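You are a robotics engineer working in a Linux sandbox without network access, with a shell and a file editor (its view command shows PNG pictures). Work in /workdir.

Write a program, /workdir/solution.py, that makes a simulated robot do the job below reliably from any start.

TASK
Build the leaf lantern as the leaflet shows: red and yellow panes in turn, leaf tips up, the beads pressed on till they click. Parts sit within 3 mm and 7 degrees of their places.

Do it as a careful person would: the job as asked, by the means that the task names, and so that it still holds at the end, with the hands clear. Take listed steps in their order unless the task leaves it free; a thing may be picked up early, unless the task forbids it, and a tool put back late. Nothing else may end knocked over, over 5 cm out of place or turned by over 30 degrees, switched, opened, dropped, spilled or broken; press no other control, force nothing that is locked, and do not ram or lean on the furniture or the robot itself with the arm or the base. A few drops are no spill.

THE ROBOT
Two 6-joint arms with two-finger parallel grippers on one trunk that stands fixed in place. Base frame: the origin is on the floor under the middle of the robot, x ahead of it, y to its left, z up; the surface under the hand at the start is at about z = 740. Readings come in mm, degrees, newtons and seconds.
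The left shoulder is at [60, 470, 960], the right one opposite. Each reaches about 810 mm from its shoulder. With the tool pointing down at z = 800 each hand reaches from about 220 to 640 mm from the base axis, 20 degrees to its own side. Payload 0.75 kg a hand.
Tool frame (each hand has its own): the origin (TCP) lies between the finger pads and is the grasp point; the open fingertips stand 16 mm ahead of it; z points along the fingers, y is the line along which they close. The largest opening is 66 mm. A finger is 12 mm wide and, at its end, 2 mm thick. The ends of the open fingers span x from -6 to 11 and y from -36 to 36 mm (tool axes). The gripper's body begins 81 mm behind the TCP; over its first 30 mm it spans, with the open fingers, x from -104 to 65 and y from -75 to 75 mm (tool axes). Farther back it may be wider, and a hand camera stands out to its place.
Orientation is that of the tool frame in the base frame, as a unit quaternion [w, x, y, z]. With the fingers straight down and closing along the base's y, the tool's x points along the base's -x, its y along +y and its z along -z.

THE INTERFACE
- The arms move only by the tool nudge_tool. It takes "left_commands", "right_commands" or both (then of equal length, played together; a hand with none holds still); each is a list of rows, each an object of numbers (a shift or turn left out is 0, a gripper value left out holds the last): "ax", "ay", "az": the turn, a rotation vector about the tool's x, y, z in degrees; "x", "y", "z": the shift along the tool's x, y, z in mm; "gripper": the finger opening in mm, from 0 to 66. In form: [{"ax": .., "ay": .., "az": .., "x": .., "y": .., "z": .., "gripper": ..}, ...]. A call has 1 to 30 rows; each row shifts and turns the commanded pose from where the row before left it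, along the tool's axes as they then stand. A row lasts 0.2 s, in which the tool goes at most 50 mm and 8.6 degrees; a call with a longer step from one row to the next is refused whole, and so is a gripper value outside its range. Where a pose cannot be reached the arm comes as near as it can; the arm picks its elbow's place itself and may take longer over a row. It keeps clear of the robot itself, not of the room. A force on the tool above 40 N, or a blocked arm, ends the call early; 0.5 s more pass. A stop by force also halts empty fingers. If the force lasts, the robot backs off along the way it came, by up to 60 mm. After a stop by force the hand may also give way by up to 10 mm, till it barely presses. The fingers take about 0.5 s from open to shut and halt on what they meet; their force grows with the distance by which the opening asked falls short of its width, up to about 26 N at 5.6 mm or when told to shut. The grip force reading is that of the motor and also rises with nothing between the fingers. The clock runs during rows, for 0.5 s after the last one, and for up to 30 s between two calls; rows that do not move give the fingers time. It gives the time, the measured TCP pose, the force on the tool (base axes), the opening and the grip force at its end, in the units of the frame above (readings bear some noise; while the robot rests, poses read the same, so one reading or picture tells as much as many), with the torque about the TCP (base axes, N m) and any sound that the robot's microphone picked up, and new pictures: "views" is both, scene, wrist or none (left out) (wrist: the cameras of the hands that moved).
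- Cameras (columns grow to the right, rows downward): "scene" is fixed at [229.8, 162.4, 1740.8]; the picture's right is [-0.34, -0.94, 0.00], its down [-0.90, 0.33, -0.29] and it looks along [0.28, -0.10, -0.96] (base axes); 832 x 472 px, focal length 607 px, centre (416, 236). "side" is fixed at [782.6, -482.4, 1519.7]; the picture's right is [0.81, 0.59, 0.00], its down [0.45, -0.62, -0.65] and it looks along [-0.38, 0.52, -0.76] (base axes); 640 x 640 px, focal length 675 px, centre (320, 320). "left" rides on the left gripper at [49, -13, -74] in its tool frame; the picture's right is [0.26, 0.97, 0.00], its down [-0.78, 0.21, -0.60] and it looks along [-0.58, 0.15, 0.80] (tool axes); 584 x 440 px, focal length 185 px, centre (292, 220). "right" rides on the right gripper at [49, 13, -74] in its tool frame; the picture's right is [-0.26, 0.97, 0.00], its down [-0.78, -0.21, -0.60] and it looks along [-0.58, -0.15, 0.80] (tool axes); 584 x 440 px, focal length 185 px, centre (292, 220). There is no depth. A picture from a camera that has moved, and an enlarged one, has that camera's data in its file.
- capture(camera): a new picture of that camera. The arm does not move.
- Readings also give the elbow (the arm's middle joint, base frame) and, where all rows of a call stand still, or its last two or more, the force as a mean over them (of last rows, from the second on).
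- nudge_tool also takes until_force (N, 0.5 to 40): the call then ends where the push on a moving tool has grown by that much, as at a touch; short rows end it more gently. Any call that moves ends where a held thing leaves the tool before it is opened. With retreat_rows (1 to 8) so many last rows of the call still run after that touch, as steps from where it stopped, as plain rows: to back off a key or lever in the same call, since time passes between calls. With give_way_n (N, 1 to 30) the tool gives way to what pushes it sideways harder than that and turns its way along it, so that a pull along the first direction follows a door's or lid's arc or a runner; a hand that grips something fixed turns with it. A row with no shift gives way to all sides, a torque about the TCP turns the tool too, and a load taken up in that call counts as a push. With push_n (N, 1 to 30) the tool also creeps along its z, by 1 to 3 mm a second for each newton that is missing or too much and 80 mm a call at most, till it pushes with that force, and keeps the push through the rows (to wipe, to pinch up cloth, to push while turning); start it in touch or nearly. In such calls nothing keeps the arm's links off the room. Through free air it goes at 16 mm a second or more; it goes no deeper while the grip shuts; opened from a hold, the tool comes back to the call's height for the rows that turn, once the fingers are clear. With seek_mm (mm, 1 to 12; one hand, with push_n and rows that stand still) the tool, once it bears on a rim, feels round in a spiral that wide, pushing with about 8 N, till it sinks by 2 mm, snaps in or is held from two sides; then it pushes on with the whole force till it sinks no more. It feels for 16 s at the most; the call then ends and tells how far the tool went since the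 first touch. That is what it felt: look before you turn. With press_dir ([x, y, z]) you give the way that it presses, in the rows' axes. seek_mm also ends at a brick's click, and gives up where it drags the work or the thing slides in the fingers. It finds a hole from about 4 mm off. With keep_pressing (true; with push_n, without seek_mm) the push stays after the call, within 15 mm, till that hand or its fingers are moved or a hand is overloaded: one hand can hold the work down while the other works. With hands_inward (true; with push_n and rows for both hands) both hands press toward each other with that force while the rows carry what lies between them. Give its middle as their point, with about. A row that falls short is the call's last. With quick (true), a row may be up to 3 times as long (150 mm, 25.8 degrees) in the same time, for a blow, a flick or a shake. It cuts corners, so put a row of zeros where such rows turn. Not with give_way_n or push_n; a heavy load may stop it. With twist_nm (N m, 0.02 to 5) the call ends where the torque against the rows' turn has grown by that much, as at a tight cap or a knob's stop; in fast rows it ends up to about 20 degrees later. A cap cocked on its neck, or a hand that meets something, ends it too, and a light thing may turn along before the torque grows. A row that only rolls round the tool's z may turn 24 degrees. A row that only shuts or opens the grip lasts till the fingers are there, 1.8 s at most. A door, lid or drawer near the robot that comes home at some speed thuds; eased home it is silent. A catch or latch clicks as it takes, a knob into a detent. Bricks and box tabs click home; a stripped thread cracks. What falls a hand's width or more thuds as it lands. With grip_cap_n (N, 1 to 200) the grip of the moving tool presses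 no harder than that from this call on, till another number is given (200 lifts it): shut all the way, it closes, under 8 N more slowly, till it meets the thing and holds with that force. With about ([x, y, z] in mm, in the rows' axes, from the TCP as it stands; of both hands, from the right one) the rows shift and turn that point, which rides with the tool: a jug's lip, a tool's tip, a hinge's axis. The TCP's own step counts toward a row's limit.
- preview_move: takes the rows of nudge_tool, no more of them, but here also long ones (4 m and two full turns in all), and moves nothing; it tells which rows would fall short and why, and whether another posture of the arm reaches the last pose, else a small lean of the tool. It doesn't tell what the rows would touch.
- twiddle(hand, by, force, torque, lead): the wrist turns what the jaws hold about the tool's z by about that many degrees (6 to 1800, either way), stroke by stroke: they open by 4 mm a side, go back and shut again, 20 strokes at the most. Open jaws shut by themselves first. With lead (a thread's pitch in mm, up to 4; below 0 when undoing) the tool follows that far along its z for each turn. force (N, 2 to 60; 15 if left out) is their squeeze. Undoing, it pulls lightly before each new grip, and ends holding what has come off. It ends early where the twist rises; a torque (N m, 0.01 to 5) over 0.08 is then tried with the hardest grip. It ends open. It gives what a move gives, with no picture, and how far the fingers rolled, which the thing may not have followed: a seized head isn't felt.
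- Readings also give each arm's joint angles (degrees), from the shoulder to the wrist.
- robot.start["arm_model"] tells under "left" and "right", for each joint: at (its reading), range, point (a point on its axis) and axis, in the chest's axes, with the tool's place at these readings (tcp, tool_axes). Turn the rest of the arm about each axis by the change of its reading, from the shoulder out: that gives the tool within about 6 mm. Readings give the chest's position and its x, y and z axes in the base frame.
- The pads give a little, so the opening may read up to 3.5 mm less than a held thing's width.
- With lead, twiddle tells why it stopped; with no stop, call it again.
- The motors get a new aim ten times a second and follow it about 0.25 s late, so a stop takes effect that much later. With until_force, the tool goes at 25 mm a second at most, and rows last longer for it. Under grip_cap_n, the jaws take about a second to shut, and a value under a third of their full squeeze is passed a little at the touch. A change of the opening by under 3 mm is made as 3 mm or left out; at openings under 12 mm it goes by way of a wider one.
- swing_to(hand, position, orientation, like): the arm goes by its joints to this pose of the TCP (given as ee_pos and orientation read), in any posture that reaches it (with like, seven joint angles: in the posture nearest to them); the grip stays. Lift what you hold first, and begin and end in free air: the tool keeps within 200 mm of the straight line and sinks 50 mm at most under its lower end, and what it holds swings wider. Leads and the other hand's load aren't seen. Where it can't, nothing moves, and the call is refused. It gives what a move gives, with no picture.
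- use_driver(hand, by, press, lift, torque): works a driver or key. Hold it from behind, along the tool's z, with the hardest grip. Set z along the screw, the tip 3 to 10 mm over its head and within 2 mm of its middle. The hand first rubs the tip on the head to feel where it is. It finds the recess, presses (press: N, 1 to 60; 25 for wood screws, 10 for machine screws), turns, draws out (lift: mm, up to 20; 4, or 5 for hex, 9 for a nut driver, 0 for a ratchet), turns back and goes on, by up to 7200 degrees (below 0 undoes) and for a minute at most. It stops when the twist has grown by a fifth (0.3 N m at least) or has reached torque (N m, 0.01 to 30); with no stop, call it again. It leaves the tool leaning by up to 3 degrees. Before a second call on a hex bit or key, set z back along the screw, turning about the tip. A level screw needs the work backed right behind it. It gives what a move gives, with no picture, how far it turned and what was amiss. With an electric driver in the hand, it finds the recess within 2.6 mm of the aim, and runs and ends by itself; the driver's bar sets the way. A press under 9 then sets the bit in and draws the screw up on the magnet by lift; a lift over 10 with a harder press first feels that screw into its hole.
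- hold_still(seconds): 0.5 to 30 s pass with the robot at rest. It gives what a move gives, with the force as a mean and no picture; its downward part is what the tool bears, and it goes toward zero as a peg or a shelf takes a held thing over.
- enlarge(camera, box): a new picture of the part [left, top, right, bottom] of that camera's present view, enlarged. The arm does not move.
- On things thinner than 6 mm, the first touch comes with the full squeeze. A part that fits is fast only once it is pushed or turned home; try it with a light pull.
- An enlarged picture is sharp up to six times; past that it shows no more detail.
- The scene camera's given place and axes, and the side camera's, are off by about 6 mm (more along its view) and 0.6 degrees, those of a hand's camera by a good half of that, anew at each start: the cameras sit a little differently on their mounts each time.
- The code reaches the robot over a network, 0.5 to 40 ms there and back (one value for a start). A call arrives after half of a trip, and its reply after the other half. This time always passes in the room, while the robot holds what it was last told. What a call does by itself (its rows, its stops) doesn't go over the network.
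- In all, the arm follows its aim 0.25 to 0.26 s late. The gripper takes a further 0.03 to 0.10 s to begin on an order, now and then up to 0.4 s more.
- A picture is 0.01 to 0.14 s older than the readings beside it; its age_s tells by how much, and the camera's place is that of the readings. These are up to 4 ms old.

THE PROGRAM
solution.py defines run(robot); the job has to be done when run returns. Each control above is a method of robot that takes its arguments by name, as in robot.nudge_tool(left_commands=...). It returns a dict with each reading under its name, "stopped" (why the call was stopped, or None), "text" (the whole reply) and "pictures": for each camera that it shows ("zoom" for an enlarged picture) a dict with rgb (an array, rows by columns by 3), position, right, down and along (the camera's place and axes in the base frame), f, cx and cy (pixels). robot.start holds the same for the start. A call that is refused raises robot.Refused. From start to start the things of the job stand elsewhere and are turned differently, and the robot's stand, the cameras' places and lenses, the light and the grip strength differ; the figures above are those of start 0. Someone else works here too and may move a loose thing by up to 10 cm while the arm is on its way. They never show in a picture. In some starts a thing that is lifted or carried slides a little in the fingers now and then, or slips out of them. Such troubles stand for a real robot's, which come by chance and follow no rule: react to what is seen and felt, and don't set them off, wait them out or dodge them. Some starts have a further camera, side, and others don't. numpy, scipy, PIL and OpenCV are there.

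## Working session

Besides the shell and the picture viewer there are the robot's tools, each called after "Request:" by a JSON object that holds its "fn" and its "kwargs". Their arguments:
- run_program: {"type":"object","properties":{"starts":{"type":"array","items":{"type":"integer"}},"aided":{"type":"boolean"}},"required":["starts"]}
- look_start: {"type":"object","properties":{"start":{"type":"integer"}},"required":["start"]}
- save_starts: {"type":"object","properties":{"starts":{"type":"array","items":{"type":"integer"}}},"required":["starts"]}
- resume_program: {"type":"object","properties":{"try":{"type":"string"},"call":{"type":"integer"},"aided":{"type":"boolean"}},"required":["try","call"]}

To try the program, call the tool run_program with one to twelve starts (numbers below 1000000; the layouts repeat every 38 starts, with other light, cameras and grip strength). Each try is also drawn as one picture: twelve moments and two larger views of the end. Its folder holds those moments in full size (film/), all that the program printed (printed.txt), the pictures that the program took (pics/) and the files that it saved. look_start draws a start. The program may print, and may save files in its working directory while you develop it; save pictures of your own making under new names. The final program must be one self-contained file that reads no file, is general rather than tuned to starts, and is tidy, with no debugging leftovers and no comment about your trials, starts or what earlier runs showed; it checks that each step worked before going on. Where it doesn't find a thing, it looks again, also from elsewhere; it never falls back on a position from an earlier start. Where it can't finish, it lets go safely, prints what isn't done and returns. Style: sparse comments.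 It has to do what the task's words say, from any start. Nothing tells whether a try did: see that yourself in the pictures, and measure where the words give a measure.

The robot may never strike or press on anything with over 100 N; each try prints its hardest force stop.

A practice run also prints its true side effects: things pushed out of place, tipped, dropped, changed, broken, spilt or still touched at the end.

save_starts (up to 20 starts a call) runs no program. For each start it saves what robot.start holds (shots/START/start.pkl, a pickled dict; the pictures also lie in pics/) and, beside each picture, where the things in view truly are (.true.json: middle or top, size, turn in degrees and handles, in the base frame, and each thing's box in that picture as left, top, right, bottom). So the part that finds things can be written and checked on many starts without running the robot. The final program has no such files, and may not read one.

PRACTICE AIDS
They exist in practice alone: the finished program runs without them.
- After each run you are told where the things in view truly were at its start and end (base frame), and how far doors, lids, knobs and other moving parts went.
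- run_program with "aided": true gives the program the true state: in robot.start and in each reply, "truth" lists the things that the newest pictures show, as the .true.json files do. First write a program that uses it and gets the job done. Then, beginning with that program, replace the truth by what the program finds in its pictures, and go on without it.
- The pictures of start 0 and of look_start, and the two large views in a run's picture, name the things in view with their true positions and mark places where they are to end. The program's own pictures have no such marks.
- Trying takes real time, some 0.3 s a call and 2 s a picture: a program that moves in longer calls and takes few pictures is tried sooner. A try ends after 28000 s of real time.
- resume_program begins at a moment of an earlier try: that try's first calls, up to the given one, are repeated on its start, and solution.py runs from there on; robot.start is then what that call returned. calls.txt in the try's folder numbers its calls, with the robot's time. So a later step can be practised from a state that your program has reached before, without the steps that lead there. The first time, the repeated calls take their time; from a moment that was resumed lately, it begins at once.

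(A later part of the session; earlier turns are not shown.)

```bash
cd /workdir && grep -A14 -m1 TROUBLE runs/033_start121/log.txt | cut -c1-260; ls runs/033_start121/show | tail -4; ls runs/033_start121/film; grep -h "left the tool" -B12 runs/0{2,3}*/log.txt | grep -E "^(tea|post|pane|roof|bead) |left the tool" | cut -c1-110
```

```text
  TROUBLE the pane slipped out of the fingers
   T  base 482,89/-90/0 | pa@0 r54 z29 t0 | pa@119 r54 z29 t0 | pa@241 r53 z29 t0 | pa@300 r53 z29 t0 | pa@60 r54 z29 t0 | po@150 r61 z16 t0 | po@210 r61 z16 t0 | po@271 r61 z16 t0 | po@30 r62 z16 t0 | po@331 r62 z16 t0 | po@90 r62 z16 t0
checkpoint 573 trouble cpu 74 {'swi': (3, 0.84), 'nud': (352, 2.15), 'cap': (117, 0.67), 'enl': (101, 0.63)}
   cand pane 546.0 -137.0 0.47 [ 549.52 -130.85    0.02] 0 0.13 452
   cand pane 546.0 -111.0 0.24 [ 550.19 -112.81    0.02] 0 0.15 524
   cand pane 538.0 -97.0 0.18 [542.31 -91.12   0.  ] -8 0.14 595
   cand pane 550.0 -89.0 0.16 [550.17 -92.96   0.02] -3 0.18 562
   cand pane 546.0 -75.0 0.13 [545.35 -82.73   0.  ] 115 0.16 578
  search pane ['pane']
   T  base 482,89/-90/0 | pa@0 r54 z29 t0 | pa@119 r54 z29 t0 | pa@241 r53 z29 t0 | pa@300 r53 z29 t0 | pa@60 r54 z29 t0 | po@150 r61 z16 t0 | po@210 r61 z16 t0 | po@271 r61 z16 t0 | po@30 r62 z16 t0 | po@331 r62 z16 t0 | po@90 r62 z16 t0
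   cand pane 548.0 -139.0 0.25 [ 550.74 -137.7     0.  ] 41 0.14 1009
   cand pane 546.0 -113.0 0.19 [ 548.72 -112.31    0.01] 1 0.13 1071
   cand pane 536.0 -133.0 0.17 [ 536.71 -126.6     0.  ] 26 0.1 1167
   cand pane 548.0 -87.0 0.17 [547.57 -89.71   0.  ] 133 0.15 1133
  search pane ['pane']
130_search_pane.jpg
130_search_pane.pkl
131_search_pane.jpg
131_search_pane.pkl
00_0s.png
01_42s.png
02_98s.png
03_125s.png
04_175s.png
05_242s.png
06_338s.png
07_469s.png
08_655s.png
09_771s.png
10_908s.png
11_1032s.png
roof 0 from [382.41 318.28   0.  ] 0.9 [('take', 'l', ((0, 0, 26.5), 45, 15), 0), ('fit', 'l', ((0, 0, 26.5), 
roof 0 from [381.8  316.94  13.38] 0.3 [('fit', 'l', ((0, 0, 26.5), 45, 15), 1)]
  !! stopped in row 5 (left hand): the held thing left the tool; the commanded pose is now the measured one st
roof 0 from [386.29 312.29   0.  ] 0.9 [('take', 'l', ((0, 0, 26.5), 45, 15), 0), ('fit', 'l', ((0, 0, 26.5), 
roof 0 from [386.46 312.58  15.25] 0.3 [('fit', 'l', ((0, 0, 26.5), 45, 15), 1)]
  !! stopped in row 5 (left hand): the held thing left the tool; the commanded pose is now the measured one st
  !! stopped in row 7 (left hand): the held thing left the tool; the commanded pose is now the measured one st
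pane 1 from [450.03 -79.72  20.54] 3.3 [('fit', 'l', ((0, 0, 76), 90, 42), 1)]
  !! stopped in row 5 (left hand): the held thing left the tool; the commanded pose is now the measured one st
  !! stopped in row 18 (left hand): the held thing left the tool; the commanded pose is now the measured one h
pane 2 from [555.36 -44.58   0.02] 5.7 [('take', 'r', ((0, -14, 74), 90, 42), 0), ('fit', 'r', ((0, -14, 74), 
pane 2 from [555.53 -45.21  21.49] 4.0 [('fit', 'r', ((0, -14, 74), 90, 42), 1)]
  !! stopped in row 5 (right hand): the held thing left the tool; the commanded pose is now the measured one s
bead 1 from [ 293.2  -238.92    0.  ] 6.9 [('take', 'r', ((0, 0, 7.9), 0, 0), 0), ('rest', 'r', ((0, 0, 7.9), 
bead 1 from [ 291.38 -238.61   18.23] 6.9 [('rest', 'r', ((0, 0, 7.9), 0, 0), 1), ('take', 'l', ((0, 0, 7.9), 
  !! stopped in row 6 (right hand): the held thing left the tool; the commanded pose is now the measured one s
```

View /workdir/runs/033_start121/film.png

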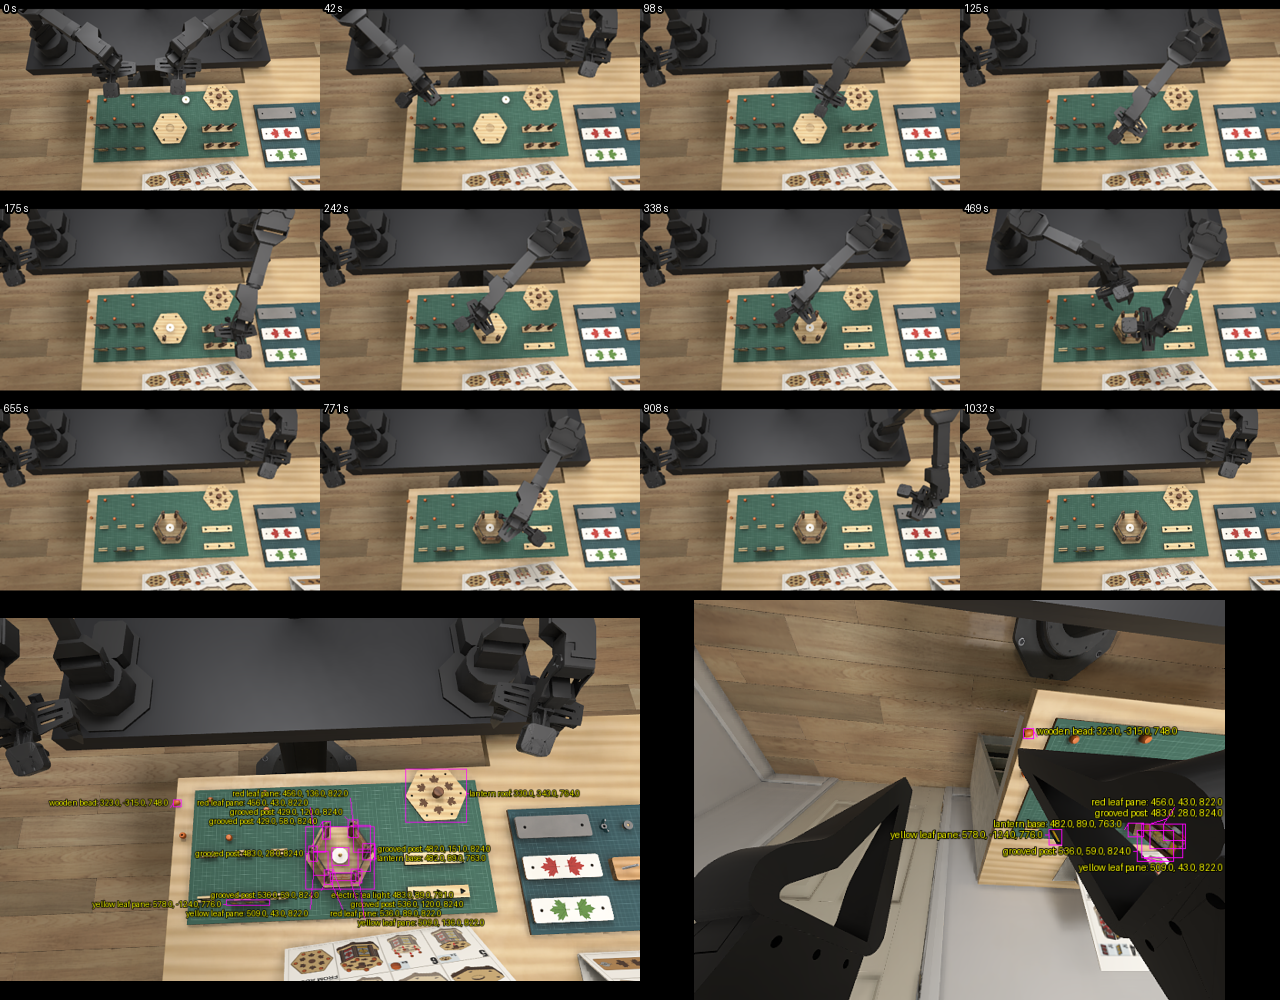

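```bash
cd /workdir && wc -l src/*.py && cat src/a_geom.py src/b_view.py
```

```text
    92 src/a_geom.py
   201 src/b_view.py
   476 src/c_arm.py
   222 src/d_shapes.py
   138 src/e_sight.py
   149 src/f_bench.py
   228 src/g_plan.py
    87 src/h_moves.py
   646 src/i_job.py
    15 src/z_main.py
  2254 total
import collections
import copy
import functools
import heapq
import itertools
import math

import cv2
import numpy as np
from scipy import ndimage
from scipy.linalg import block_diag
from scipy.spatial import ConvexHull, cKDTree
from scipy.spatial.transform import Rotation

cv2.setNumThreads(1)
RAD = math.pi / 180
EX, EY, EZ = np.eye(3)


# ---------------------------------------------------------------- geometry

def unit(v):
    v = np.asarray(v, float)
    return v / np.linalg.norm(v, axis=-1, keepdims=True)


def rot(vec):
    return cv2.Rodrigues(np.asarray(vec, float).reshape(3, 1))[0]


def rotvec(R):
    return Rotation.from_matrix(R[:3, :3]).as_rotvec()


def frame(R=None, p=(0, 0, 0)):
    T = np.eye(4)
    if R is not None:
        T[:3, :3] = R
    T[:3, 3] = p
    return T


def shift(x=0.0, y=0.0, z=0.0):
    return frame(None, (x, y, z))


def turn(axis, degrees):
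    return frame(rot(np.asarray(axis, float) * degrees * RAD))


def raised(T, dz):
    return shift(z=dz) @ T


def inv(T):
    R = T[:3, :3].T
    return frame(R, -R @ T[:3, 3])


def apply(T, pts):
    return np.asarray(pts, float) @ T[:3, :3].T + T[:3, 3]


def nudged(T, d):
    """T shifted by d[:3] and turned by d[3:] about its own origin, in outer axes."""
    return frame(rot(d[3:]) @ T[:3, :3], T[:3, 3] + d[:3])


def gap(A, B):
    """The d for which nudged(A, d) is B."""
    return np.r_[B[:3, 3] - A[:3, 3], rotvec(B[:3, :3] @ A[:3, :3].T)]


def heading(T):
    return math.degrees(math.atan2(T[1, 0], T[0, 0]))


def lean(T):
    return math.degrees(math.acos(min(1.0, max(-1.0, T[2, 2]))))


def wrap(a, period=360.0):
    return (a + period / 2) % period - period / 2


def upright(p, yaw=0.0):
    return shift(*p) @ turn(EZ, yaw)


def ring(radius, z=0.0, n=6, phase=0.0):
    a = (phase + np.arange(n) * 360.0 / n) * RAD
    return np.c_[radius * np.cos(a), radius * np.sin(a), np.full(n, float(z))]


# ---------------------------------------------------------------- pictures

def soft(x, low, high):
    return np.clip((x - low) / (high - low), 0, 1)


def tones(rgb):
    """Logarithms of red over green, green over blue, and brightness."""
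    r, g, b = np.moveaxis(rgb.astype(np.float32) + 4, -1, 0)
    return np.stack([np.log(r / g), np.log(g / b), np.log((r + g + b) / 3)], -1)


TINTS = {
    "green": lambda r, y, v: soft(r, -.08, -.2) * soft(y, -.08, .02),
    "wood": lambda r, y, v: soft(v, .1, .45) * soft(r, -.18, -.05) * soft(r, .42, .28) * soft(y, .9, .6),
    "white": lambda r, y, v: soft(v, .2, .55) * soft(r, -.2, -.1) * soft(y + r, .24, .12),
    "brown": lambda r, y, v: soft(v, .3, -.1) * soft(r, .03, .16) * soft(r, .9, .65) * soft(y, 1, .7),
    "black": lambda r, y, v: soft(v, -.3, -.8) * soft(r, .4, .2),
    "any": lambda r, y, v: 0 * v + 0.6,
    "orange": lambda r, y, v: soft(v, -.85, -.5) * soft(r, .22, .36) * soft(y, .17, .32) * soft(y, 1.7, 1.3),
    "rust": lambda r, y, v: soft(v, -2.2, -1.6) * soft(r, .22, .36) * soft(y, .12, .25) * soft(y, 1.9, 1.5),
    "red": lambda r, y, v: soft(r, .45, .7) * soft(y - r, -.1, -.3) * soft(v, -1.3, -.9),
    "yellow": lambda r, y, v: soft(y - r, .5, .9) * soft(v, -.9, -.5),
}


def is_green(rgb):
    r, g, b = cv2.split(cv2.GaussianBlur(rgb, (0, 0), 1.2).astype(np.float32) + 2)
    return (g > 1.16 * r) & (g > 0.98 * b) & (g < 1.6 * b) & (g > 22)


class View:
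    """A picture with its camera's pose T (x right, y down, z along the view)."""

    def __init__(self, pic):
        self.rgb = np.asarray(pic["rgb"])
        self.smooth = cv2.GaussianBlur(self.rgb, (0, 0), 0.7)
        self.f, self.c = float(pic["f"]), np.array([pic["cx"], pic["cy"]], float) - 0.5
        u, _, vt = np.linalg.svd(np.c_[pic["right"], pic["down"], pic["along"]])
        self.T = self.told = frame(u @ vt, pic["position"])
        self.size = np.array(self.rgb.shape[1::-1])
        self.tone, self.free = np.array([0, 0, 4.6]), True

    def balance(self, tone):
        """Take the colour cast and the exposure from the mat, if enough of it shows."""
        mat = self.smooth[::3, ::3][is_green(self.rgb)[::3, ::3]]
        self.tone = tone if len(mat) < 800 else (np.median(tones(mat), 0) - (-0.4, 0.13, 0)) * (0.6, 0.6, 1)

    def mask(self, solids):
        """Leave out the parts of the picture that these bodies cover."""
        px = np.stack(np.meshgrid(np.arange(2, self.size[0], 4), np.arange(2, self.size[1], 4)), -1)
        far, hidden = apply(self.T, 900 * self.rays(px.reshape(-1, 2))), False
        for solid, T in solids:
            hidden = hidden | solid.hides(apply(inv(T), self.T[:3, 3]), apply(inv(T), far), 1.2)
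        self.free = self.free & ~hidden.reshape(px.shape[:2])

    def local(self, pts):
        return (np.asarray(pts, float) - self.T[:3, 3]) @ self.T[:3, :3]

    def project(self, pts):
        p = self.local(pts)
        return self.f * p[..., :2] / np.maximum(p[..., 2:], 1e-3) + self.c

    def rays(self, px):
        px = np.asarray(px, float)
        return np.concatenate([(px - self.c) / self.f, np.ones(px.shape[:-1] + (1,))], -1)

    def shows(self, px):
        at = np.clip(px, 3, self.size - 5)
        cell = (at // 4).astype(int)
        return (at == px).all(-1) & self.free[cell[..., 1], cell[..., 0]]

    def colours(self, px):
        px = np.clip(px, 0, self.size - 1).astype(np.float32)
        return cv2.remap(self.smooth, px[..., 0], px[..., 1], cv2.INTER_LINEAR)

    def tint(self, name, rgb):
        return TINTS[name](*np.moveaxis(tones(rgb) - self.tone.astype(np.float32), -1, 0))


def grid_ridges(view):
    """Points on the mat's printed lines: their places, directions and contrasts."""
    mask = cv2.erode(is_green(view.rgb).astype(np.uint8), np.ones((5, 5), np.uint8))
    g = np.log(view.rgb.astype(np.float32).sum(2) + 12)
    g = cv2.GaussianBlur(g, (0, 0), 1.0)
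    d1, d2, mid = np.array([-0.5, 0, 0.5]), np.array([1.0, -2, 1]), np.array([0.0, 1, 0])
    gx, gy, xx, yy, xy = (cv2.sepFilter2D(g, -1, a, b) for a, b in
                          ((d1, mid), (mid, d1), (d2, mid), (mid, d2), (d1, d1)))
    root = np.sqrt((xx - yy) ** 2 / 4 + xy ** 2)
    strong, weak = root - (xx + yy) / 2, root + (xx + yy) / 2
    v, u = np.nonzero((mask > 0) & (strong > 0.012) & (np.abs(weak) < 0.35 * strong))
    a = 0.5 * np.arctan2(2 * xy[v, u], (xx - yy)[v, u]) + math.pi / 2
    n = np.c_[np.cos(a), np.sin(a)]
    t = (gx[v, u] * n[:, 0] + gy[v, u] * n[:, 1]) / strong[v, u]
    keep = np.abs(t) < 0.55
    return (np.c_[u, v] + t[:, None] * n)[keep], a[keep] + math.pi / 2, strong[v, u][keep]


def line_planes(view, px, angle):
    """Normals of the planes through the camera and lines of the picture."""
    return unit(np.cross(view.rays(px), np.c_[np.cos(angle), np.sin(angle), np.zeros(len(px))]))


def grid_turn(view, px, angle, R):
    """The camera's orientation from long straight runs of the grid's lines."""
    some = slice(None, None, 1 + len(px) // 500)
    at, along = px[some].copy(), angle[some].copy()
    near = cKDTree(px).query(at, min(len(px), 300))[1]
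    for length, width in ((5, 1.2), (9, 0.9), (15, 0.7), (25, 0.6), (40, 0.5)):
        cos, sin = np.cos(along)[:, None], np.sin(along)[:, None]
        dx, dy = np.moveaxis(px[near] - at[:, None], -1, 0)
        s, t = dx * cos + dy * sin, dy * cos - dx * sin
        w = (np.abs(s) < length) * np.exp(-0.5 * (t / width) ** 2) * (np.abs(np.sin(angle[near] - along[:, None])) < 0.3)
        count = w.sum(1) + 1e-6
        s0, t0 = (w * s).sum(1) / count, (w * t).sum(1) / count
        spread = (w * (s - s0[:, None]) ** 2).sum(1) + 1
        slope = (w * (s - s0[:, None]) * t).sum(1) / spread
        at += (t0 - slope * s0)[:, None] * np.c_[-sin, cos]
        along += np.arctan(slope)
    planes = line_planes(view, at, along)
    for scale in (0.15, 0.1, 0.06, 0.04, 0.02, 0.015, 0.01, 0.01):
        n = planes @ R.T
        axis = (np.abs(n[:, 0]) > np.abs(n[:, 1])).astype(int)
        e, J = n[np.arange(len(n)), axis], np.cross(n, np.eye(3)[axis])
        w = spread * (count > 12) / (1 + (e / scale) ** 2) ** 2
        R = rot(np.linalg.solve((J.T * w) @ J + np.eye(3), -(J.T * w) @ e)) @ R
    return R


def fit_grid(view, rays, strength, axis, R, p, centre, stages):
    """Fit the camera to the nearest grid lines, first round centre and then ever wider."""
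    rows, R0 = np.arange(len(rays)), R
    for reach, scale in stages:
        d = rays @ R.T
        hit = d * (-p[2] / d[:, 2:])
        at = (hit + p)[rows, axis]
        e = wrap(at, 10)
        grad = np.eye(3)[axis] - np.outer(d[rows, axis] / d[:, 2], EZ)
        J = np.c_[grad, np.cross(hit, grad)]
        coarse = np.linalg.norm(grad, axis=1) * (hit @ R[:, 2]) / view.f
        w = np.minimum(strength, 0.06) / 0.06 * (coarse < 2.0) / coarse ** 2
        w *= np.exp(-0.5 * np.sum(((hit + p)[:, :2] - centre) ** 2, 1) / reach ** 2)
        w /= (1 + (e / (scale * np.maximum(coarse, 0.8))) ** 2) ** 2
        hold = np.r_[1e-3, 1e-3, 1e-3, [3 / RAD ** 2] * 3]
        H = (J.T * w) @ J + np.diag(hold)
        step = np.linalg.solve(H, -(J.T * w) @ e - hold * np.r_[0, 0, 0, rotvec(R @ R0.T)])
        p, R = p + step[:3], rot(step[3:]) @ R
    sharp = coarse < 2.0
    fits = sharp & (np.abs(e) < 0.6 * np.maximum(coarse, 0.7))
    share = min(fits[axis == k].sum() / (sharp[axis == k].sum() + 15) for k in (0, 1))
    return share, frame(R, p), np.linalg.inv(H), fits, at, coarse


def grid_pose(view, guess, lost):
    """The camera's pose over the mat (the plane z = 0, bold lines at multiples of 50) and its covariance."""
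    px, angle, strength = grid_ridges(view)
    if len(px) < 300:
        return None
    R, p = guess[:3, :3], guess[:3, 3]
    if lost:
        R = grid_turn(view, px, angle, R)
    rays, n = view.rays(px), np.abs(line_planes(view, px, angle) @ R.T)
    down = -(unit(rays) @ R.T)[:, 2]
    coarse = p[2] / np.maximum(down, 1e-3) ** 1.5 / view.f / np.linalg.norm(rays, axis=1) ** 1.5
    keep = (down > 0.2) & (coarse < 2.4) & (n[:, :2].min(1) < 0.2)
    rays, strength, coarse, axis = rays[keep], strength[keep], coarse[keep], (n[keep, 0] < n[keep, 1]).astype(int)
    if min((axis == 0).sum(), (axis == 1).sum()) < 100:
        return None

    # Seeds: patches of the mat, and the heights at which their lines fall in step with a 10 mm pitch.
    d = rays @ R.T
    spot = -d[:, :2] / d[:, 2:]
    slope = spot[np.arange(len(spot)), axis]
    heights = p[2] + (np.arange(-30, 30.1, 0.5) if lost else np.arange(-2, 2.1, 0.5))
    some = slice(None, None, 1 + len(spot) // 1500)
    waves = np.exp(2j * math.pi / 10 * np.outer(heights, slope[some]))
    seeds = []
    for centre in spot[np.argsort(coarse)[:len(spot) * 2 // 3:len(spot) // 18]]:
        near = np.exp(-0.5 * np.sum((spot[some] - centre) ** 2, 1) * (p[2] / (35 if lost else 80)) ** 2)
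        sums = np.stack([waves @ (near * (axis[some] == k)) for k in (0, 1)], 1)
        best = np.argmax(np.abs(sums).prod(1))
        at = p[:2] + wrap(-np.angle(sums[best]) * 10 / (2 * math.pi) - p[:2], 10)
        seeds.append((np.abs(sums[best]).prod(), np.r_[at, heights[best]], at + centre * heights[best]))
    stages = [(30, 1.5), (40, 1.2), (55, 1), (75, 1), (100, 1), (150, .8), (300, .6), (900, .4), (900, .4), (900, .3)]
    for _, start, centre in sorted(seeds, key=lambda s: -s[0])[:7:2]:
        share, T, cov, fits, at, coarse = fit_grid(view, rays, strength, axis, R, start, centre, stages[0 if lost else 4:])
        if share > 0.78:
            break
    else:
        return None
    for k in (0, 1):
        pitch = 10
        if lost:
            m = fits & (axis == k)
            line, level = np.round(at[m] / 10).astype(int) % 5, strength[m] * coarse[m]
            T[k, 3] -= 10 * np.argmax([np.median(level[line == i]) if (line == i).sum() > 8 else 0 for i in range(5)])
            pitch = 50
        T[k, 3] = guess[k, 3] + wrap(T[k, 3] - guess[k, 3], pitch)
    return T, cov
```

```bash
cd /workdir && cat src/c_arm.py
```

```text
# ---------------------------------------------------------------- arms

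JOINTS = [0, 1, 3, 4, 5, 6]
SURFACE = 745.0


class Trouble(Exception):
    """A step that did not work as meant."""


class Defeat(Exception):
    """The job can't be finished."""


class Lost(Trouble):
    def __init__(self, thing, how):
        super().__init__("the %s %s" % (thing.kind.name, how))
        self.thing = thing


def angle_about(axis, a, b):
    return math.atan2(axis @ np.cross(a, b), a @ b - (a @ axis) * (b @ axis))


class Chain:
    """An arm's kinematics as its motors see it, in the base frame."""

    def __init__(self, model, chest):
        self.axes = unit(np.array(model["axis"])[JOINTS])
        self.points = np.array(model["point"])[JOINTS] + chest
        self.limits = np.array(model["range"])[JOINTS] * RAD
        u, _, vt = np.linalg.svd(np.array(model["tool_axes"]).T)
        self.home = frame(u @ vt, np.array(model["tcp"]) + chest)
        self.home, self.axes, self.points = self.links(-np.array(model["at"])[JOINTS] * RAD)
        self.shoulder, self.elbow, self.wrist = self.points[[1, 2, 4]]
        self.wrist_in_tool = apply(inv(self.home), self.wrist)

    def links(self, q):
        """The tool's pose, and each joint's axis and point."""
        R, p = np.eye(3), np.zeros(3)
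        axes, points = np.empty((6, 3)), np.empty((6, 3))
        for i in range(6):
            axes[i], points[i] = R @ self.axes[i], R @ self.points[i] + p
            R = R @ rot(self.axes[i] * q[i])
            p = points[i] - R @ self.points[i]
        return frame(R, p) @ self.home, axes, points

    def fk(self, q):
        return self.links(q)[0]

    def jacobian(self, q):
        T, axes, points = self.links(q)
        return T, np.r_[np.cross(axes, T[:3, 3] - points).T, axes.T]

    def load(self, q):
        """Roughly the torque of gravity on each joint."""
        T, axes, points = self.links(q)
        centres = [(points[1] + points[2]) / 2, (points[2] + points[4]) / 2, points[4], apply(T, (-10, 0, -110))]
        carried = np.array([[0, 0, 0, 0], [1.5, 1, .5, 1], [0, 1, .5, 1], [0, 0, 0, 1], [0, 0, 0, 1], [0, 0, 0, 0]])
        lever = carried @ np.array(centres) - carried.sum(1)[:, None] * points
        return 0.00981 * (axes[:, 1] * lever[:, 0] - axes[:, 0] * lever[:, 1])

    def ik(self, T):
        """Joint angles with the elbow up and the wrist bent down; None out of reach."""
        a = self.axes
        goal = apply(T, self.wrist_in_tool) - self.shoulder
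        upper, fore = self.elbow - self.shoulder, self.wrist - self.elbow
        cos = (goal @ goal - upper @ upper - fore @ fore) / (2 * math.sqrt((upper @ upper) * (fore @ fore)))
        if abs(cos) > 1:
            return None
        q = np.zeros(6)
        q[0] = angle_about(a[0], np.cross(a[1], EZ), goal)
        q[2] = math.acos(cos) - angle_about(a[2], upper, fore)
        q[1] = angle_about(a[1], upper + rot(a[2] * q[2]) @ fore, rot(-a[0] * q[0]) @ goal)
        rest = (rot(a[0] * q[0]) @ rot(a[1] * (q[1] + q[2]))).T @ T[:3, :3] @ self.home[:3, :3].T
        aim = rest @ a[5]
        q[4] = math.acos(np.clip(aim @ a[5], -1, 1))
        q[3] = angle_about(a[3], rot(a[4] * q[4]) @ a[5], aim)
        q[5] = angle_about(a[5], a[4], (rot(a[3] * q[3]) @ rot(a[4] * q[4])).T @ rest @ a[4])
        return q


class Calibration:
    """Kalman filter from motor angles to the true pose over the mat.

    State: joint offsets 0:6, sag 6:12, stand 12:18, camera mount 18:24, link lengths 24:26, and joint
    offsets that hold only near the last picture 26:32.
    """

    LOCAL = 0.09 * RAD

    def __init__(self, chain, mount):
        self.chain, self.mount = chain, mount
        self.x = np.zeros(32)
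        self.x[14] = -SURFACE
        spread = np.r_[np.array([1, 1, 1, 3, 3, 3]) * RAD, np.array([0, .1, .15, .5, .5, 0]) * RAD,
                       15, 15, 8, np.array([.1, .1, 1]) * RAD, 3, 3, 3, [.35 * RAD] * 3, 1, 1, [self.LOCAL] * 6]
        self.P = np.diag(spread ** 2)
        self.seen_at = np.zeros(6)

    def nearness(self, q):
        return math.exp(-np.linalg.norm(q - self.seen_at) / (25 * RAD))

    def offsets(self, q):
        return self.x[:6] + self.x[6:12] * self.chain.load(q) + self.x[26:] * self.nearness(q)

    def stand(self):
        return frame(rot(self.x[15:18]), self.x[12:15])

    def stretch(self, points):
        return unit(points[[2, 4]] - points[[1, 2]])

    def tool(self, q):
        T, _, points = self.chain.links(q + self.offsets(q))
        T[:3, 3] += self.x[24:26] @ self.stretch(points)
        return self.stand() @ T

    def lens(self):
        return nudged(self.mount, self.x[18:24])

    def joints(self, T):
        T = inv(self.stand()) @ T
        true = self.chain.ik(T)
        if true is None:
            return None
        true = self.chain.ik(shift(*-self.x[24:26] @ self.stretch(self.chain.links(true)[2])) @ T)
        if true is None:
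            return None
        return true - self.offsets(true - self.offsets(true - self.x[:6]))

    def expect(self, q):
        """The camera's pose at q, its derivative by the state, and its covariance."""
        fade = np.r_[np.ones(26), [self.nearness(q)] * 6]
        self.x *= fade
        self.P = self.P * np.outer(fade, fade) + np.diag((1 - fade ** 2) * self.LOCAL ** 2)
        self.seen_at = q.copy()
        tool, stand = self.tool(q), self.stand()
        T = tool @ self.lens()
        _, axes, points = self.chain.links(q + self.offsets(q))
        axes, points = axes @ stand[:3, :3].T, apply(stand, points)
        J = np.r_[np.cross(axes, T[:3, 3] - points).T, axes.T]
        H = np.zeros((6, 32))
        H[:, :6], H[:, 6:12], H[:, 26:] = J, J * self.chain.load(q), J
        H[:, 12:18] = np.eye(6)
        H[:3, 15:18] = np.cross(np.eye(3), T[:3, 3] - stand[:3, 3]).T
        H[:3, 18:21] = H[3:, 21:24] = tool[:3, :3]
        H[:3, 24:26] = self.stretch(points).T
        return T, H, H @ self.P @ H.T + np.diag([.15 ** 2] * 3 + [(.05 * RAD) ** 2] * 3)

    def loosen(self, at, shifts, degrees):
        """Allow for the mat having slid, and turned about a point."""
        root = np.zeros((32, 3))
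        root[12, 0] = root[13, 1] = shifts
        root[12:18, 2] = np.r_[np.cross(EZ, self.x[12:15] - at), EZ] * degrees * RAD
        self.P = self.P + root @ root.T

    def learn(self, q, seen, cov, gate=60):
        for _ in range(3):
            T, H, S = self.expect(q)
            e, S = gap(T, seen), S + cov
            if _ == 0:
                before, self.surprise = self.x.copy(), e @ np.linalg.solve(S, e)
                if self.surprise > gate:
                    return False
            K = np.linalg.solve(S, H @ self.P).T
            self.x = before + K @ (e + H @ (self.x - before))
        self.P = self.P - K @ H @ self.P
        self.P = (self.P + self.P.T) / 2
        return True


class Bands:
    """Kalman filter for how far a command has to lead each joint to move it one way.

    State: four terms a joint 0:24 (a constant, its load, and its friction without and with load), and a shift
    of the whole command 24:27.
    """

    LOADS = np.array([1, 13, 6, 1.5, 1.5, 1])
    SPREAD = np.outer([.08, .3, .15, .08, .12, .08], [1, 1, .7, .7]).ravel() * RAD
    NOISE = np.array([.12, .15, .14, .3, .2, .3]) * RAD

    def __init__(self, chain):
        self.chain = chain
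        self.x = np.r_[0, 0, .14, 0, -.15, -.45, .6, .5, .1, 0, .3, 0, 0, 0, .12, 0, -.05, 0, .24, 0, 0, 0, .14, 0, 0, 0, 0] * RAD
        self.P = np.diag(np.r_[self.SPREAD, 1, 1, 1] ** 2)

    def restart(self):
        self.x[24:], self.P = 0, block_diag(self.P[:24, :24], np.eye(3))

    def terms(self, q, way):
        load, way = self.chain.load(q) / self.LOADS, way * np.ones(6)
        own = np.c_[np.ones(6), load, way, way * np.abs(load)]
        return np.c_[(np.eye(6)[:, :, None] * own).reshape(6, 24), np.linalg.pinv(self.chain.jacobian(q)[1])[:, :3]]

    def lead(self, q, way):
        return self.terms(q, way) @ self.x

    def learn(self, q, way, lead, moved):
        H = self.terms(q, way)[moved]
        self.P += np.diag(np.r_[self.SPREAD * 0.03, 0.1, 0.1, 0.1] ** 2)
        S = H @ self.P @ H.T + np.diag(self.NOISE[moved] ** 2) + H[:, 24:] @ H[:, 24:].T / 16
        gain, limit = np.linalg.solve(S, H @ self.P).T, 3 * np.sqrt(np.diag(S))
        self.x += gain @ np.clip(lead[moved] - H @ self.x, -limit, limit)
        self.P -= gain @ H @ self.P
        self.P = (self.P + self.P.T) / 2


class Ears:
    """Whether a click was heard lately, and how many beads are on, going by their clicks and pops."""

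    def __init__(self):
        self.clicked, self.beads_on = False, 0

    def listen(self, reply):
        heard = " ".join(line for line in reply["text"].splitlines() if line.startswith("heard"))
        clicks = heard.count("snap") + heard.count("click")
        self.clicked |= clicks > 0
        self.beads_on = max(0, self.beads_on + clicks - heard.count("pop"))
        return reply


class Arm:
    """One arm. Poses are true poses over the mat; commands allow for each joint's dead band."""

    STIFFNESS = np.array([43, 265, 227, 100, 100, 10]) * 1000

    def __init__(self, robot, side, ears):
        self.robot, self.side, self.ears, self.other = robot, side, ears, None
        self.chain = Chain(robot.start["arm_model"][side], np.array(robot.start["chest position"]))
        self.read(robot.start)
        self.cal = Calibration(self.chain, inv(self.chain.fk(self.q)) @ View(robot.start["pictures"][side]).told)
        self.command = self.q.copy()
        self.bands, self.hand = Bands(self.chain), Hand(side)
        self.opening = self.width
        self.locks, self.tone = 0, np.array([0, 0, 4.6])
        self.thing = self.hold = self.grasp = self.held_width = None
        self.parked = False

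    def read(self, reply):
        w, x, y, z = reply[self.side + "_orientation"]
        self.q = np.array(reply[self.side + "_joint angles"])[JOINTS] * RAD
        self.refine(frame(Rotation.from_quat([x, y, z, w]).as_matrix(), reply[self.side + "_ee_pos"]), 0.04, 0.04)
        self.width = reply[self.side + "_gripper_width"]
        self.force = np.array(reply.get(self.side + "_mean force", reply[self.side + "_contact_force"]))

    def refine(self, told, turn_noise, joint_noise):
        T, J = self.chain.jacobian(self.q)
        w = 1 / np.r_[[0.06] * 3, [turn_noise * RAD] * 3]
        A = np.r_[J * w[:, None], np.eye(6) / (joint_noise * RAD)]
        self.q = self.q + np.linalg.lstsq(A, np.r_[gap(T, told) * w, np.zeros(6)], rcond=None)[0]

    def take_in(self, reply):
        self.read(reply)
        self.other.read(reply)
        self.ears.listen(reply)
        ODD(reply)  # dev
        return not reply["stopped"] and "out of reach" not in reply["text"]

    @property
    def pose(self):
        return self.cal.tool(self.q)

    def held(self, slack):
        return self.grasp._replace(pose=inv(self.hold), slack=slack)

    def forearm(self, q):
        wrist, elbow = apply(self.cal.stand(), self.chain.links(q)[2][[4, 2]])
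        along = unit(elbow - wrist)
        across = unit(np.cross(along, EZ))
        return frame(np.c_[across, np.cross(along, across), along], wrist)

    def solids(self, q=None):
        q = self.q if q is None else q
        return self.hand.solids(self.cal.tool(q), self.width) + [(FOREARM.solids[0], self.forearm(q))]

    def trunk(self):
        return [(solid, self.cal.stand()) for solid in TRUNK]

    def rest(self):
        """Tell the motors to stay where they are, which also makes their command known."""
        self.bands.restart()
        self.command = self.q + self.bands.lead(self.q, 0)
        T = self.chain.fk(self.command)
        x, y, z, w = Rotation.from_matrix(T[:3, :3]).as_quat()
        try:
            self.take_in(self.robot.swing_to(hand=self.side, position=T[:3, 3].tolist(), orientation=[w, x, y, z]))
        except self.robot.Refused:
            self.command = self.q.copy()

    def send(self, commands, pause=0, grip=None, **options):
        """Play joint commands, one a row."""
        T, rows = self.chain.fk(self.command), []
        for self.command in commands:
            d = gap(T, self.chain.fk(self.command))
            n = int(max(np.linalg.norm(d[:3]) / 48, np.linalg.norm(d[3:]) / (8.3 * RAD))) + 1
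            for _ in range(n):
                step = np.r_[d[:3] @ T[:3, :3], d[3:] @ T[:3, :3] / RAD] / n
                rows.append(dict(zip(("x", "y", "z", "ax", "ay", "az"), map(float, step))))
                T = nudged(T, d / n)
        rows += [{} for _ in range(pause)]
        if grip is not None:
            rows[0]["gripper"] = self.opening = float(grip)
        for i in range(0, len(rows), 30):
            if not self.take_in(self.robot.nudge_tool(**{self.side + "_commands": rows[i:i + 30]}, **options)):
                self.rest()
                return False
        return True

    def follow(self, path, free=True, **options):
        """Go through joint angles, leading each joint by its dead band; in free air, learn those bands."""
        commands, anchor, way, run = [], self.q.copy(), np.zeros(6), np.zeros(6)
        for q in path:
            moves = np.abs(q - anchor) > 0.04 * RAD
            run = np.where(moves & (np.sign(q - anchor) != way), 0, run) + moves * np.abs(q - anchor)
            way, anchor = np.where(moves, np.sign(q - anchor), way), np.where(moves, q, anchor)
            commands.append(anchor + self.bands.lead(q, way))
        q0, c0 = self.q.copy(), self.command.copy()  # dev
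        done = self.send(commands, **options)
        MOVES.append((self.side, free, len(path), options.get('pause', 0), q0, c0, anchor, way, run, commands[-1], self.q.copy(), self.chain.load(anchor), self.jacobian(self.pose[:3, 3]), self.robot.n))  # dev
        if done and free and np.linalg.norm(gap(self.chain.fk(anchor), self.chain.fk(self.q))[:3]) > 18:
            P('  SHORT', gap(self.chain.fk(anchor), self.chain.fk(self.q)) / DEG)  # dev
            self.rest()
            return False
        if done and free:
            strayed = (way == 0) & (np.abs(self.q - anchor) > 0.4 * RAD)
            way = np.where(strayed, np.sign(self.q - anchor), way)
            self.bands.learn(anchor, way, self.command - self.q, strayed | (run > 0.15 * RAD))
        return done

    def reachable(self, T, bend=17, wrist=13):
        q = self.cal.joints(T)
        if q is None or q[2] < bend * RAD or q[4] < wrist * RAD:
            return None
        room = np.minimum(q - self.chain.limits[:, 0], self.chain.limits[:, 1] - q)
        return q if room.min() > (bend / 8) ** 2 * RAD else None

    @staticmethod
    def fractions(rows):
        n = int(rows * 1.25 + 1.5)
        speed = np.minimum(1, np.minimum(np.arange(n) + 1, n - np.arange(n) - 0.5) / max(1, min(3, n / 3)))
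        return np.cumsum(speed) / speed.sum()

    def straight(self, A, B, step=25):
        """Joint angles along a straight line; None if it leaves the arm's reach."""
        d = gap(A, B)
        rows = max(np.linalg.norm(d[:3]) / step, np.linalg.norm(d[3:]) / (5 * RAD))
        path = [self.reachable(nudged(A, d * s), 6, 4) for s in np.r_[0, self.fractions(rows)]]
        if all(q is not None for q in path) and np.abs(np.diff(path, axis=0)).max() < 40 * RAD:
            return path[1:]

    def curved(self, a, b):
        """Joint angles evenly from a to b."""
        along = [self.chain.fk(a + (b - a) * s) for s in np.linspace(0, 1, 6)]
        d = np.array([gap(A, B) for A, B in zip(along, along[1:])])
        rows = max(np.linalg.norm(d[:, :3], axis=1).sum() / 36, np.linalg.norm(d[:, 3:], axis=1).sum() / (7 * RAD),
                   np.abs(b - a).max() / (9 * RAD))
        return [a + (b - a) * s for s in self.fractions(rows)]

    def line(self, T, step=25, **options):
        path = self.straight(self.pose, T, step)
        if path is None:
            raise Trouble("no straight way for the %s arm" % self.side)
        return self.follow(path, **options)

    def jacobian(self, point):
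        _, axes, points = self.chain.links(self.q + self.cal.offsets(self.q))
        return np.r_[np.cross(axes, apply(inv(self.cal.stand()), point) - points).T, axes.T]

    def settle(self, T, tip=(0, 0, 0), tol=(0.6, 1.5, 0.8), tries=9):
        """Bring the tool's point tip to where pose T has it; tol is level and upright mm, and degrees."""
        weight = 1 / np.r_[tol[0], tol[0], tol[1], [tol[2] * RAD] * 3]
        at, boost = shift(*tip), 1
        for n in range(tries + 1):
            now = self.pose @ at
            e = gap(now, T @ at) * weight
            off = max(np.linalg.norm(e[:2]), abs(e[2]), np.linalg.norm(e[3:]))
            if off < 1 + 0.08 * n or n == tries:
                return off
            J = self.jacobian(now[:3, 3]) * weight[:, None]
            best = None
            for used in map(np.array, itertools.product((False, True), repeat=6)):
                dq, A = np.zeros(6), J[:, used]
                dq[used] = np.linalg.solve(A.T @ A + np.eye(used.sum()) / (3 * RAD) ** 2, A.T @ e)
                cost = np.sum((J @ dq - e) ** 2) + np.sum((A * 0.05 * RAD) ** 2) + 0.01 * used.sum()
                if best is None or cost < best[0]:
                    best = cost, dq
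            before = self.q
            self.follow([before + best[1] * boost], pause=1)
            boost = min(boost + 0.7, 3) if np.linalg.norm(J @ (self.q - before)) < 0.3 * off else 1

    def descend(self, T, tip):
        """A short way down to T in which the shoulder doesn't rise, as it would then give way at the least touch."""
        path = self.straight(self.pose, T, 4)
        if path is None:
            raise Trouble("no straight way for the %s arm" % self.side)
        J = self.jacobian(apply(self.pose, tip)) / np.r_[1, 1, 1, [5 * RAD] * 3][:, None]
        trade = np.insert(np.linalg.lstsq(np.delete(J, 1, 1), -J[:, 1], rcond=None)[0], 1, 1)
        return self.follow([q + trade * max(0, self.q[1] - q[1]) for q in path], free=False, pause=1)

    def press(self, q, point, force, aside):
        """From the joint angles q, bear down on a point with a force through their springs, aiming so far aside."""
        J = self.jacobian(point)[:3]
        give = J.T / self.STIFFNESS[:, None]
        goal = q + give @ (np.linalg.solve(J @ give, aside) - force * EZ) + self.bands.lead(q, np.r_[0, 0.6, 0, 0, 0, 0])
        return self.send([(self.command + goal) / 2, goal], pause=2)

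    def grip(self, opening, **options):
        self.send([], pause=2, grip=opening, **options)
        return self.width

    def picture(self, pic):
        view = View(pic)
        self.refine(view.told @ inv(self.cal.mount), 0.01, 0.5)
        view.q, view.T = self.q, self.pose @ self.cal.lens()
        view.mask(self.hand.seen_solids(self.pose, self.width + (1 if self.thing else 0)))
        return view

    def capture(self):
        """A picture; a second one after a pause if the first is at odds with the readings."""
        for first in (True, False):
            view = self.picture(self.ears.listen(self.robot.capture(camera=self.side))["pictures"][self.side])
            view.balance(self.tone)
            view.locked, self.tone = self.true_up(view), view.tone
            if not first or view.locked is not False:
                break
            self.send([], pause=2)
        view.T = self.pose @ self.cal.lens()
        return view

    def enlarge(self, view, pts, margin=8):
        """An enlarged picture of these points, or None if view doesn't hold them or that gains little."""
        px = view.project(pts[view.local(pts)[:, 2] > 5])
        if not len(px):
            return None
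        low = np.maximum(px.min(0) - margin, 0).astype(int)
        high = np.minimum(px.max(0) + margin, view.size - 1).astype(int) + 1
        if (high - low).min() < 12 or ((high - low) / view.size).max() > 0.7:
            return None
        reply = self.ears.listen(self.robot.enlarge(camera=self.side, box=np.r_[low, high].tolist()))
        zoom = self.picture(reply["pictures"]["zoom"])
        px = np.stack(np.meshgrid(*np.linspace(10, zoom.size - 10, 30).T), -1)
        same = view.colours(view.project(apply(view.T, zoom.rays(px))))
        zoom.tone = view.tone + np.median(tones(zoom.colours(px)) - tones(same), (0, 1))
        return zoom

    def true_up(self, view):
        """Learn from the mat's grid in a picture where the arm truly is. None if it isn't seen, False if it is at odds."""
        self.cal.loosen(self.pose[:3, 3], 0.03, 0.005)
        guess, _, S = self.cal.expect(view.q)
        spread = np.sqrt(np.diag(S))
        sure = spread[:3].max() < 1.5 and spread[3:].max() < 0.6 * RAD
        for lost in (False, True)[not sure:]:
            found = grid_pose(view, guess, lost)
            if found is not None and self.cal.learn(view.q, *found):
                self.locks += 1
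                return True
        if found is None or not sure:
            return None
        slid = copy.deepcopy(self.cal)
        slid.loosen(guess[:3, 3], 10, 1.5)
        P('  mat?', gap(guess, found[0]) / DEG, self.cal.surprise)  # dev
        if not slid.learn(view.q, *found, gate=25):
            return False
        self.other.cal.x[12:18] += slid.x[12:18] - self.cal.x[12:18]
        self.other.cal.loosen(guess[:3, 3], 0.5, 0.15)
        P('  MAT SLID', (slid.x[12:18] - self.cal.x[12:18]) / DEG)  # dev
        self.cal = slid
        return True


def pointing(p, yaw=0.0, tilt=0.0):
    """The tool at p, fingers down, then tilted so that they point toward the heading yaw."""
    return upright(p, yaw) @ frame(np.diag([-1.0, 1, -1])) @ turn(EY, -tilt)
```

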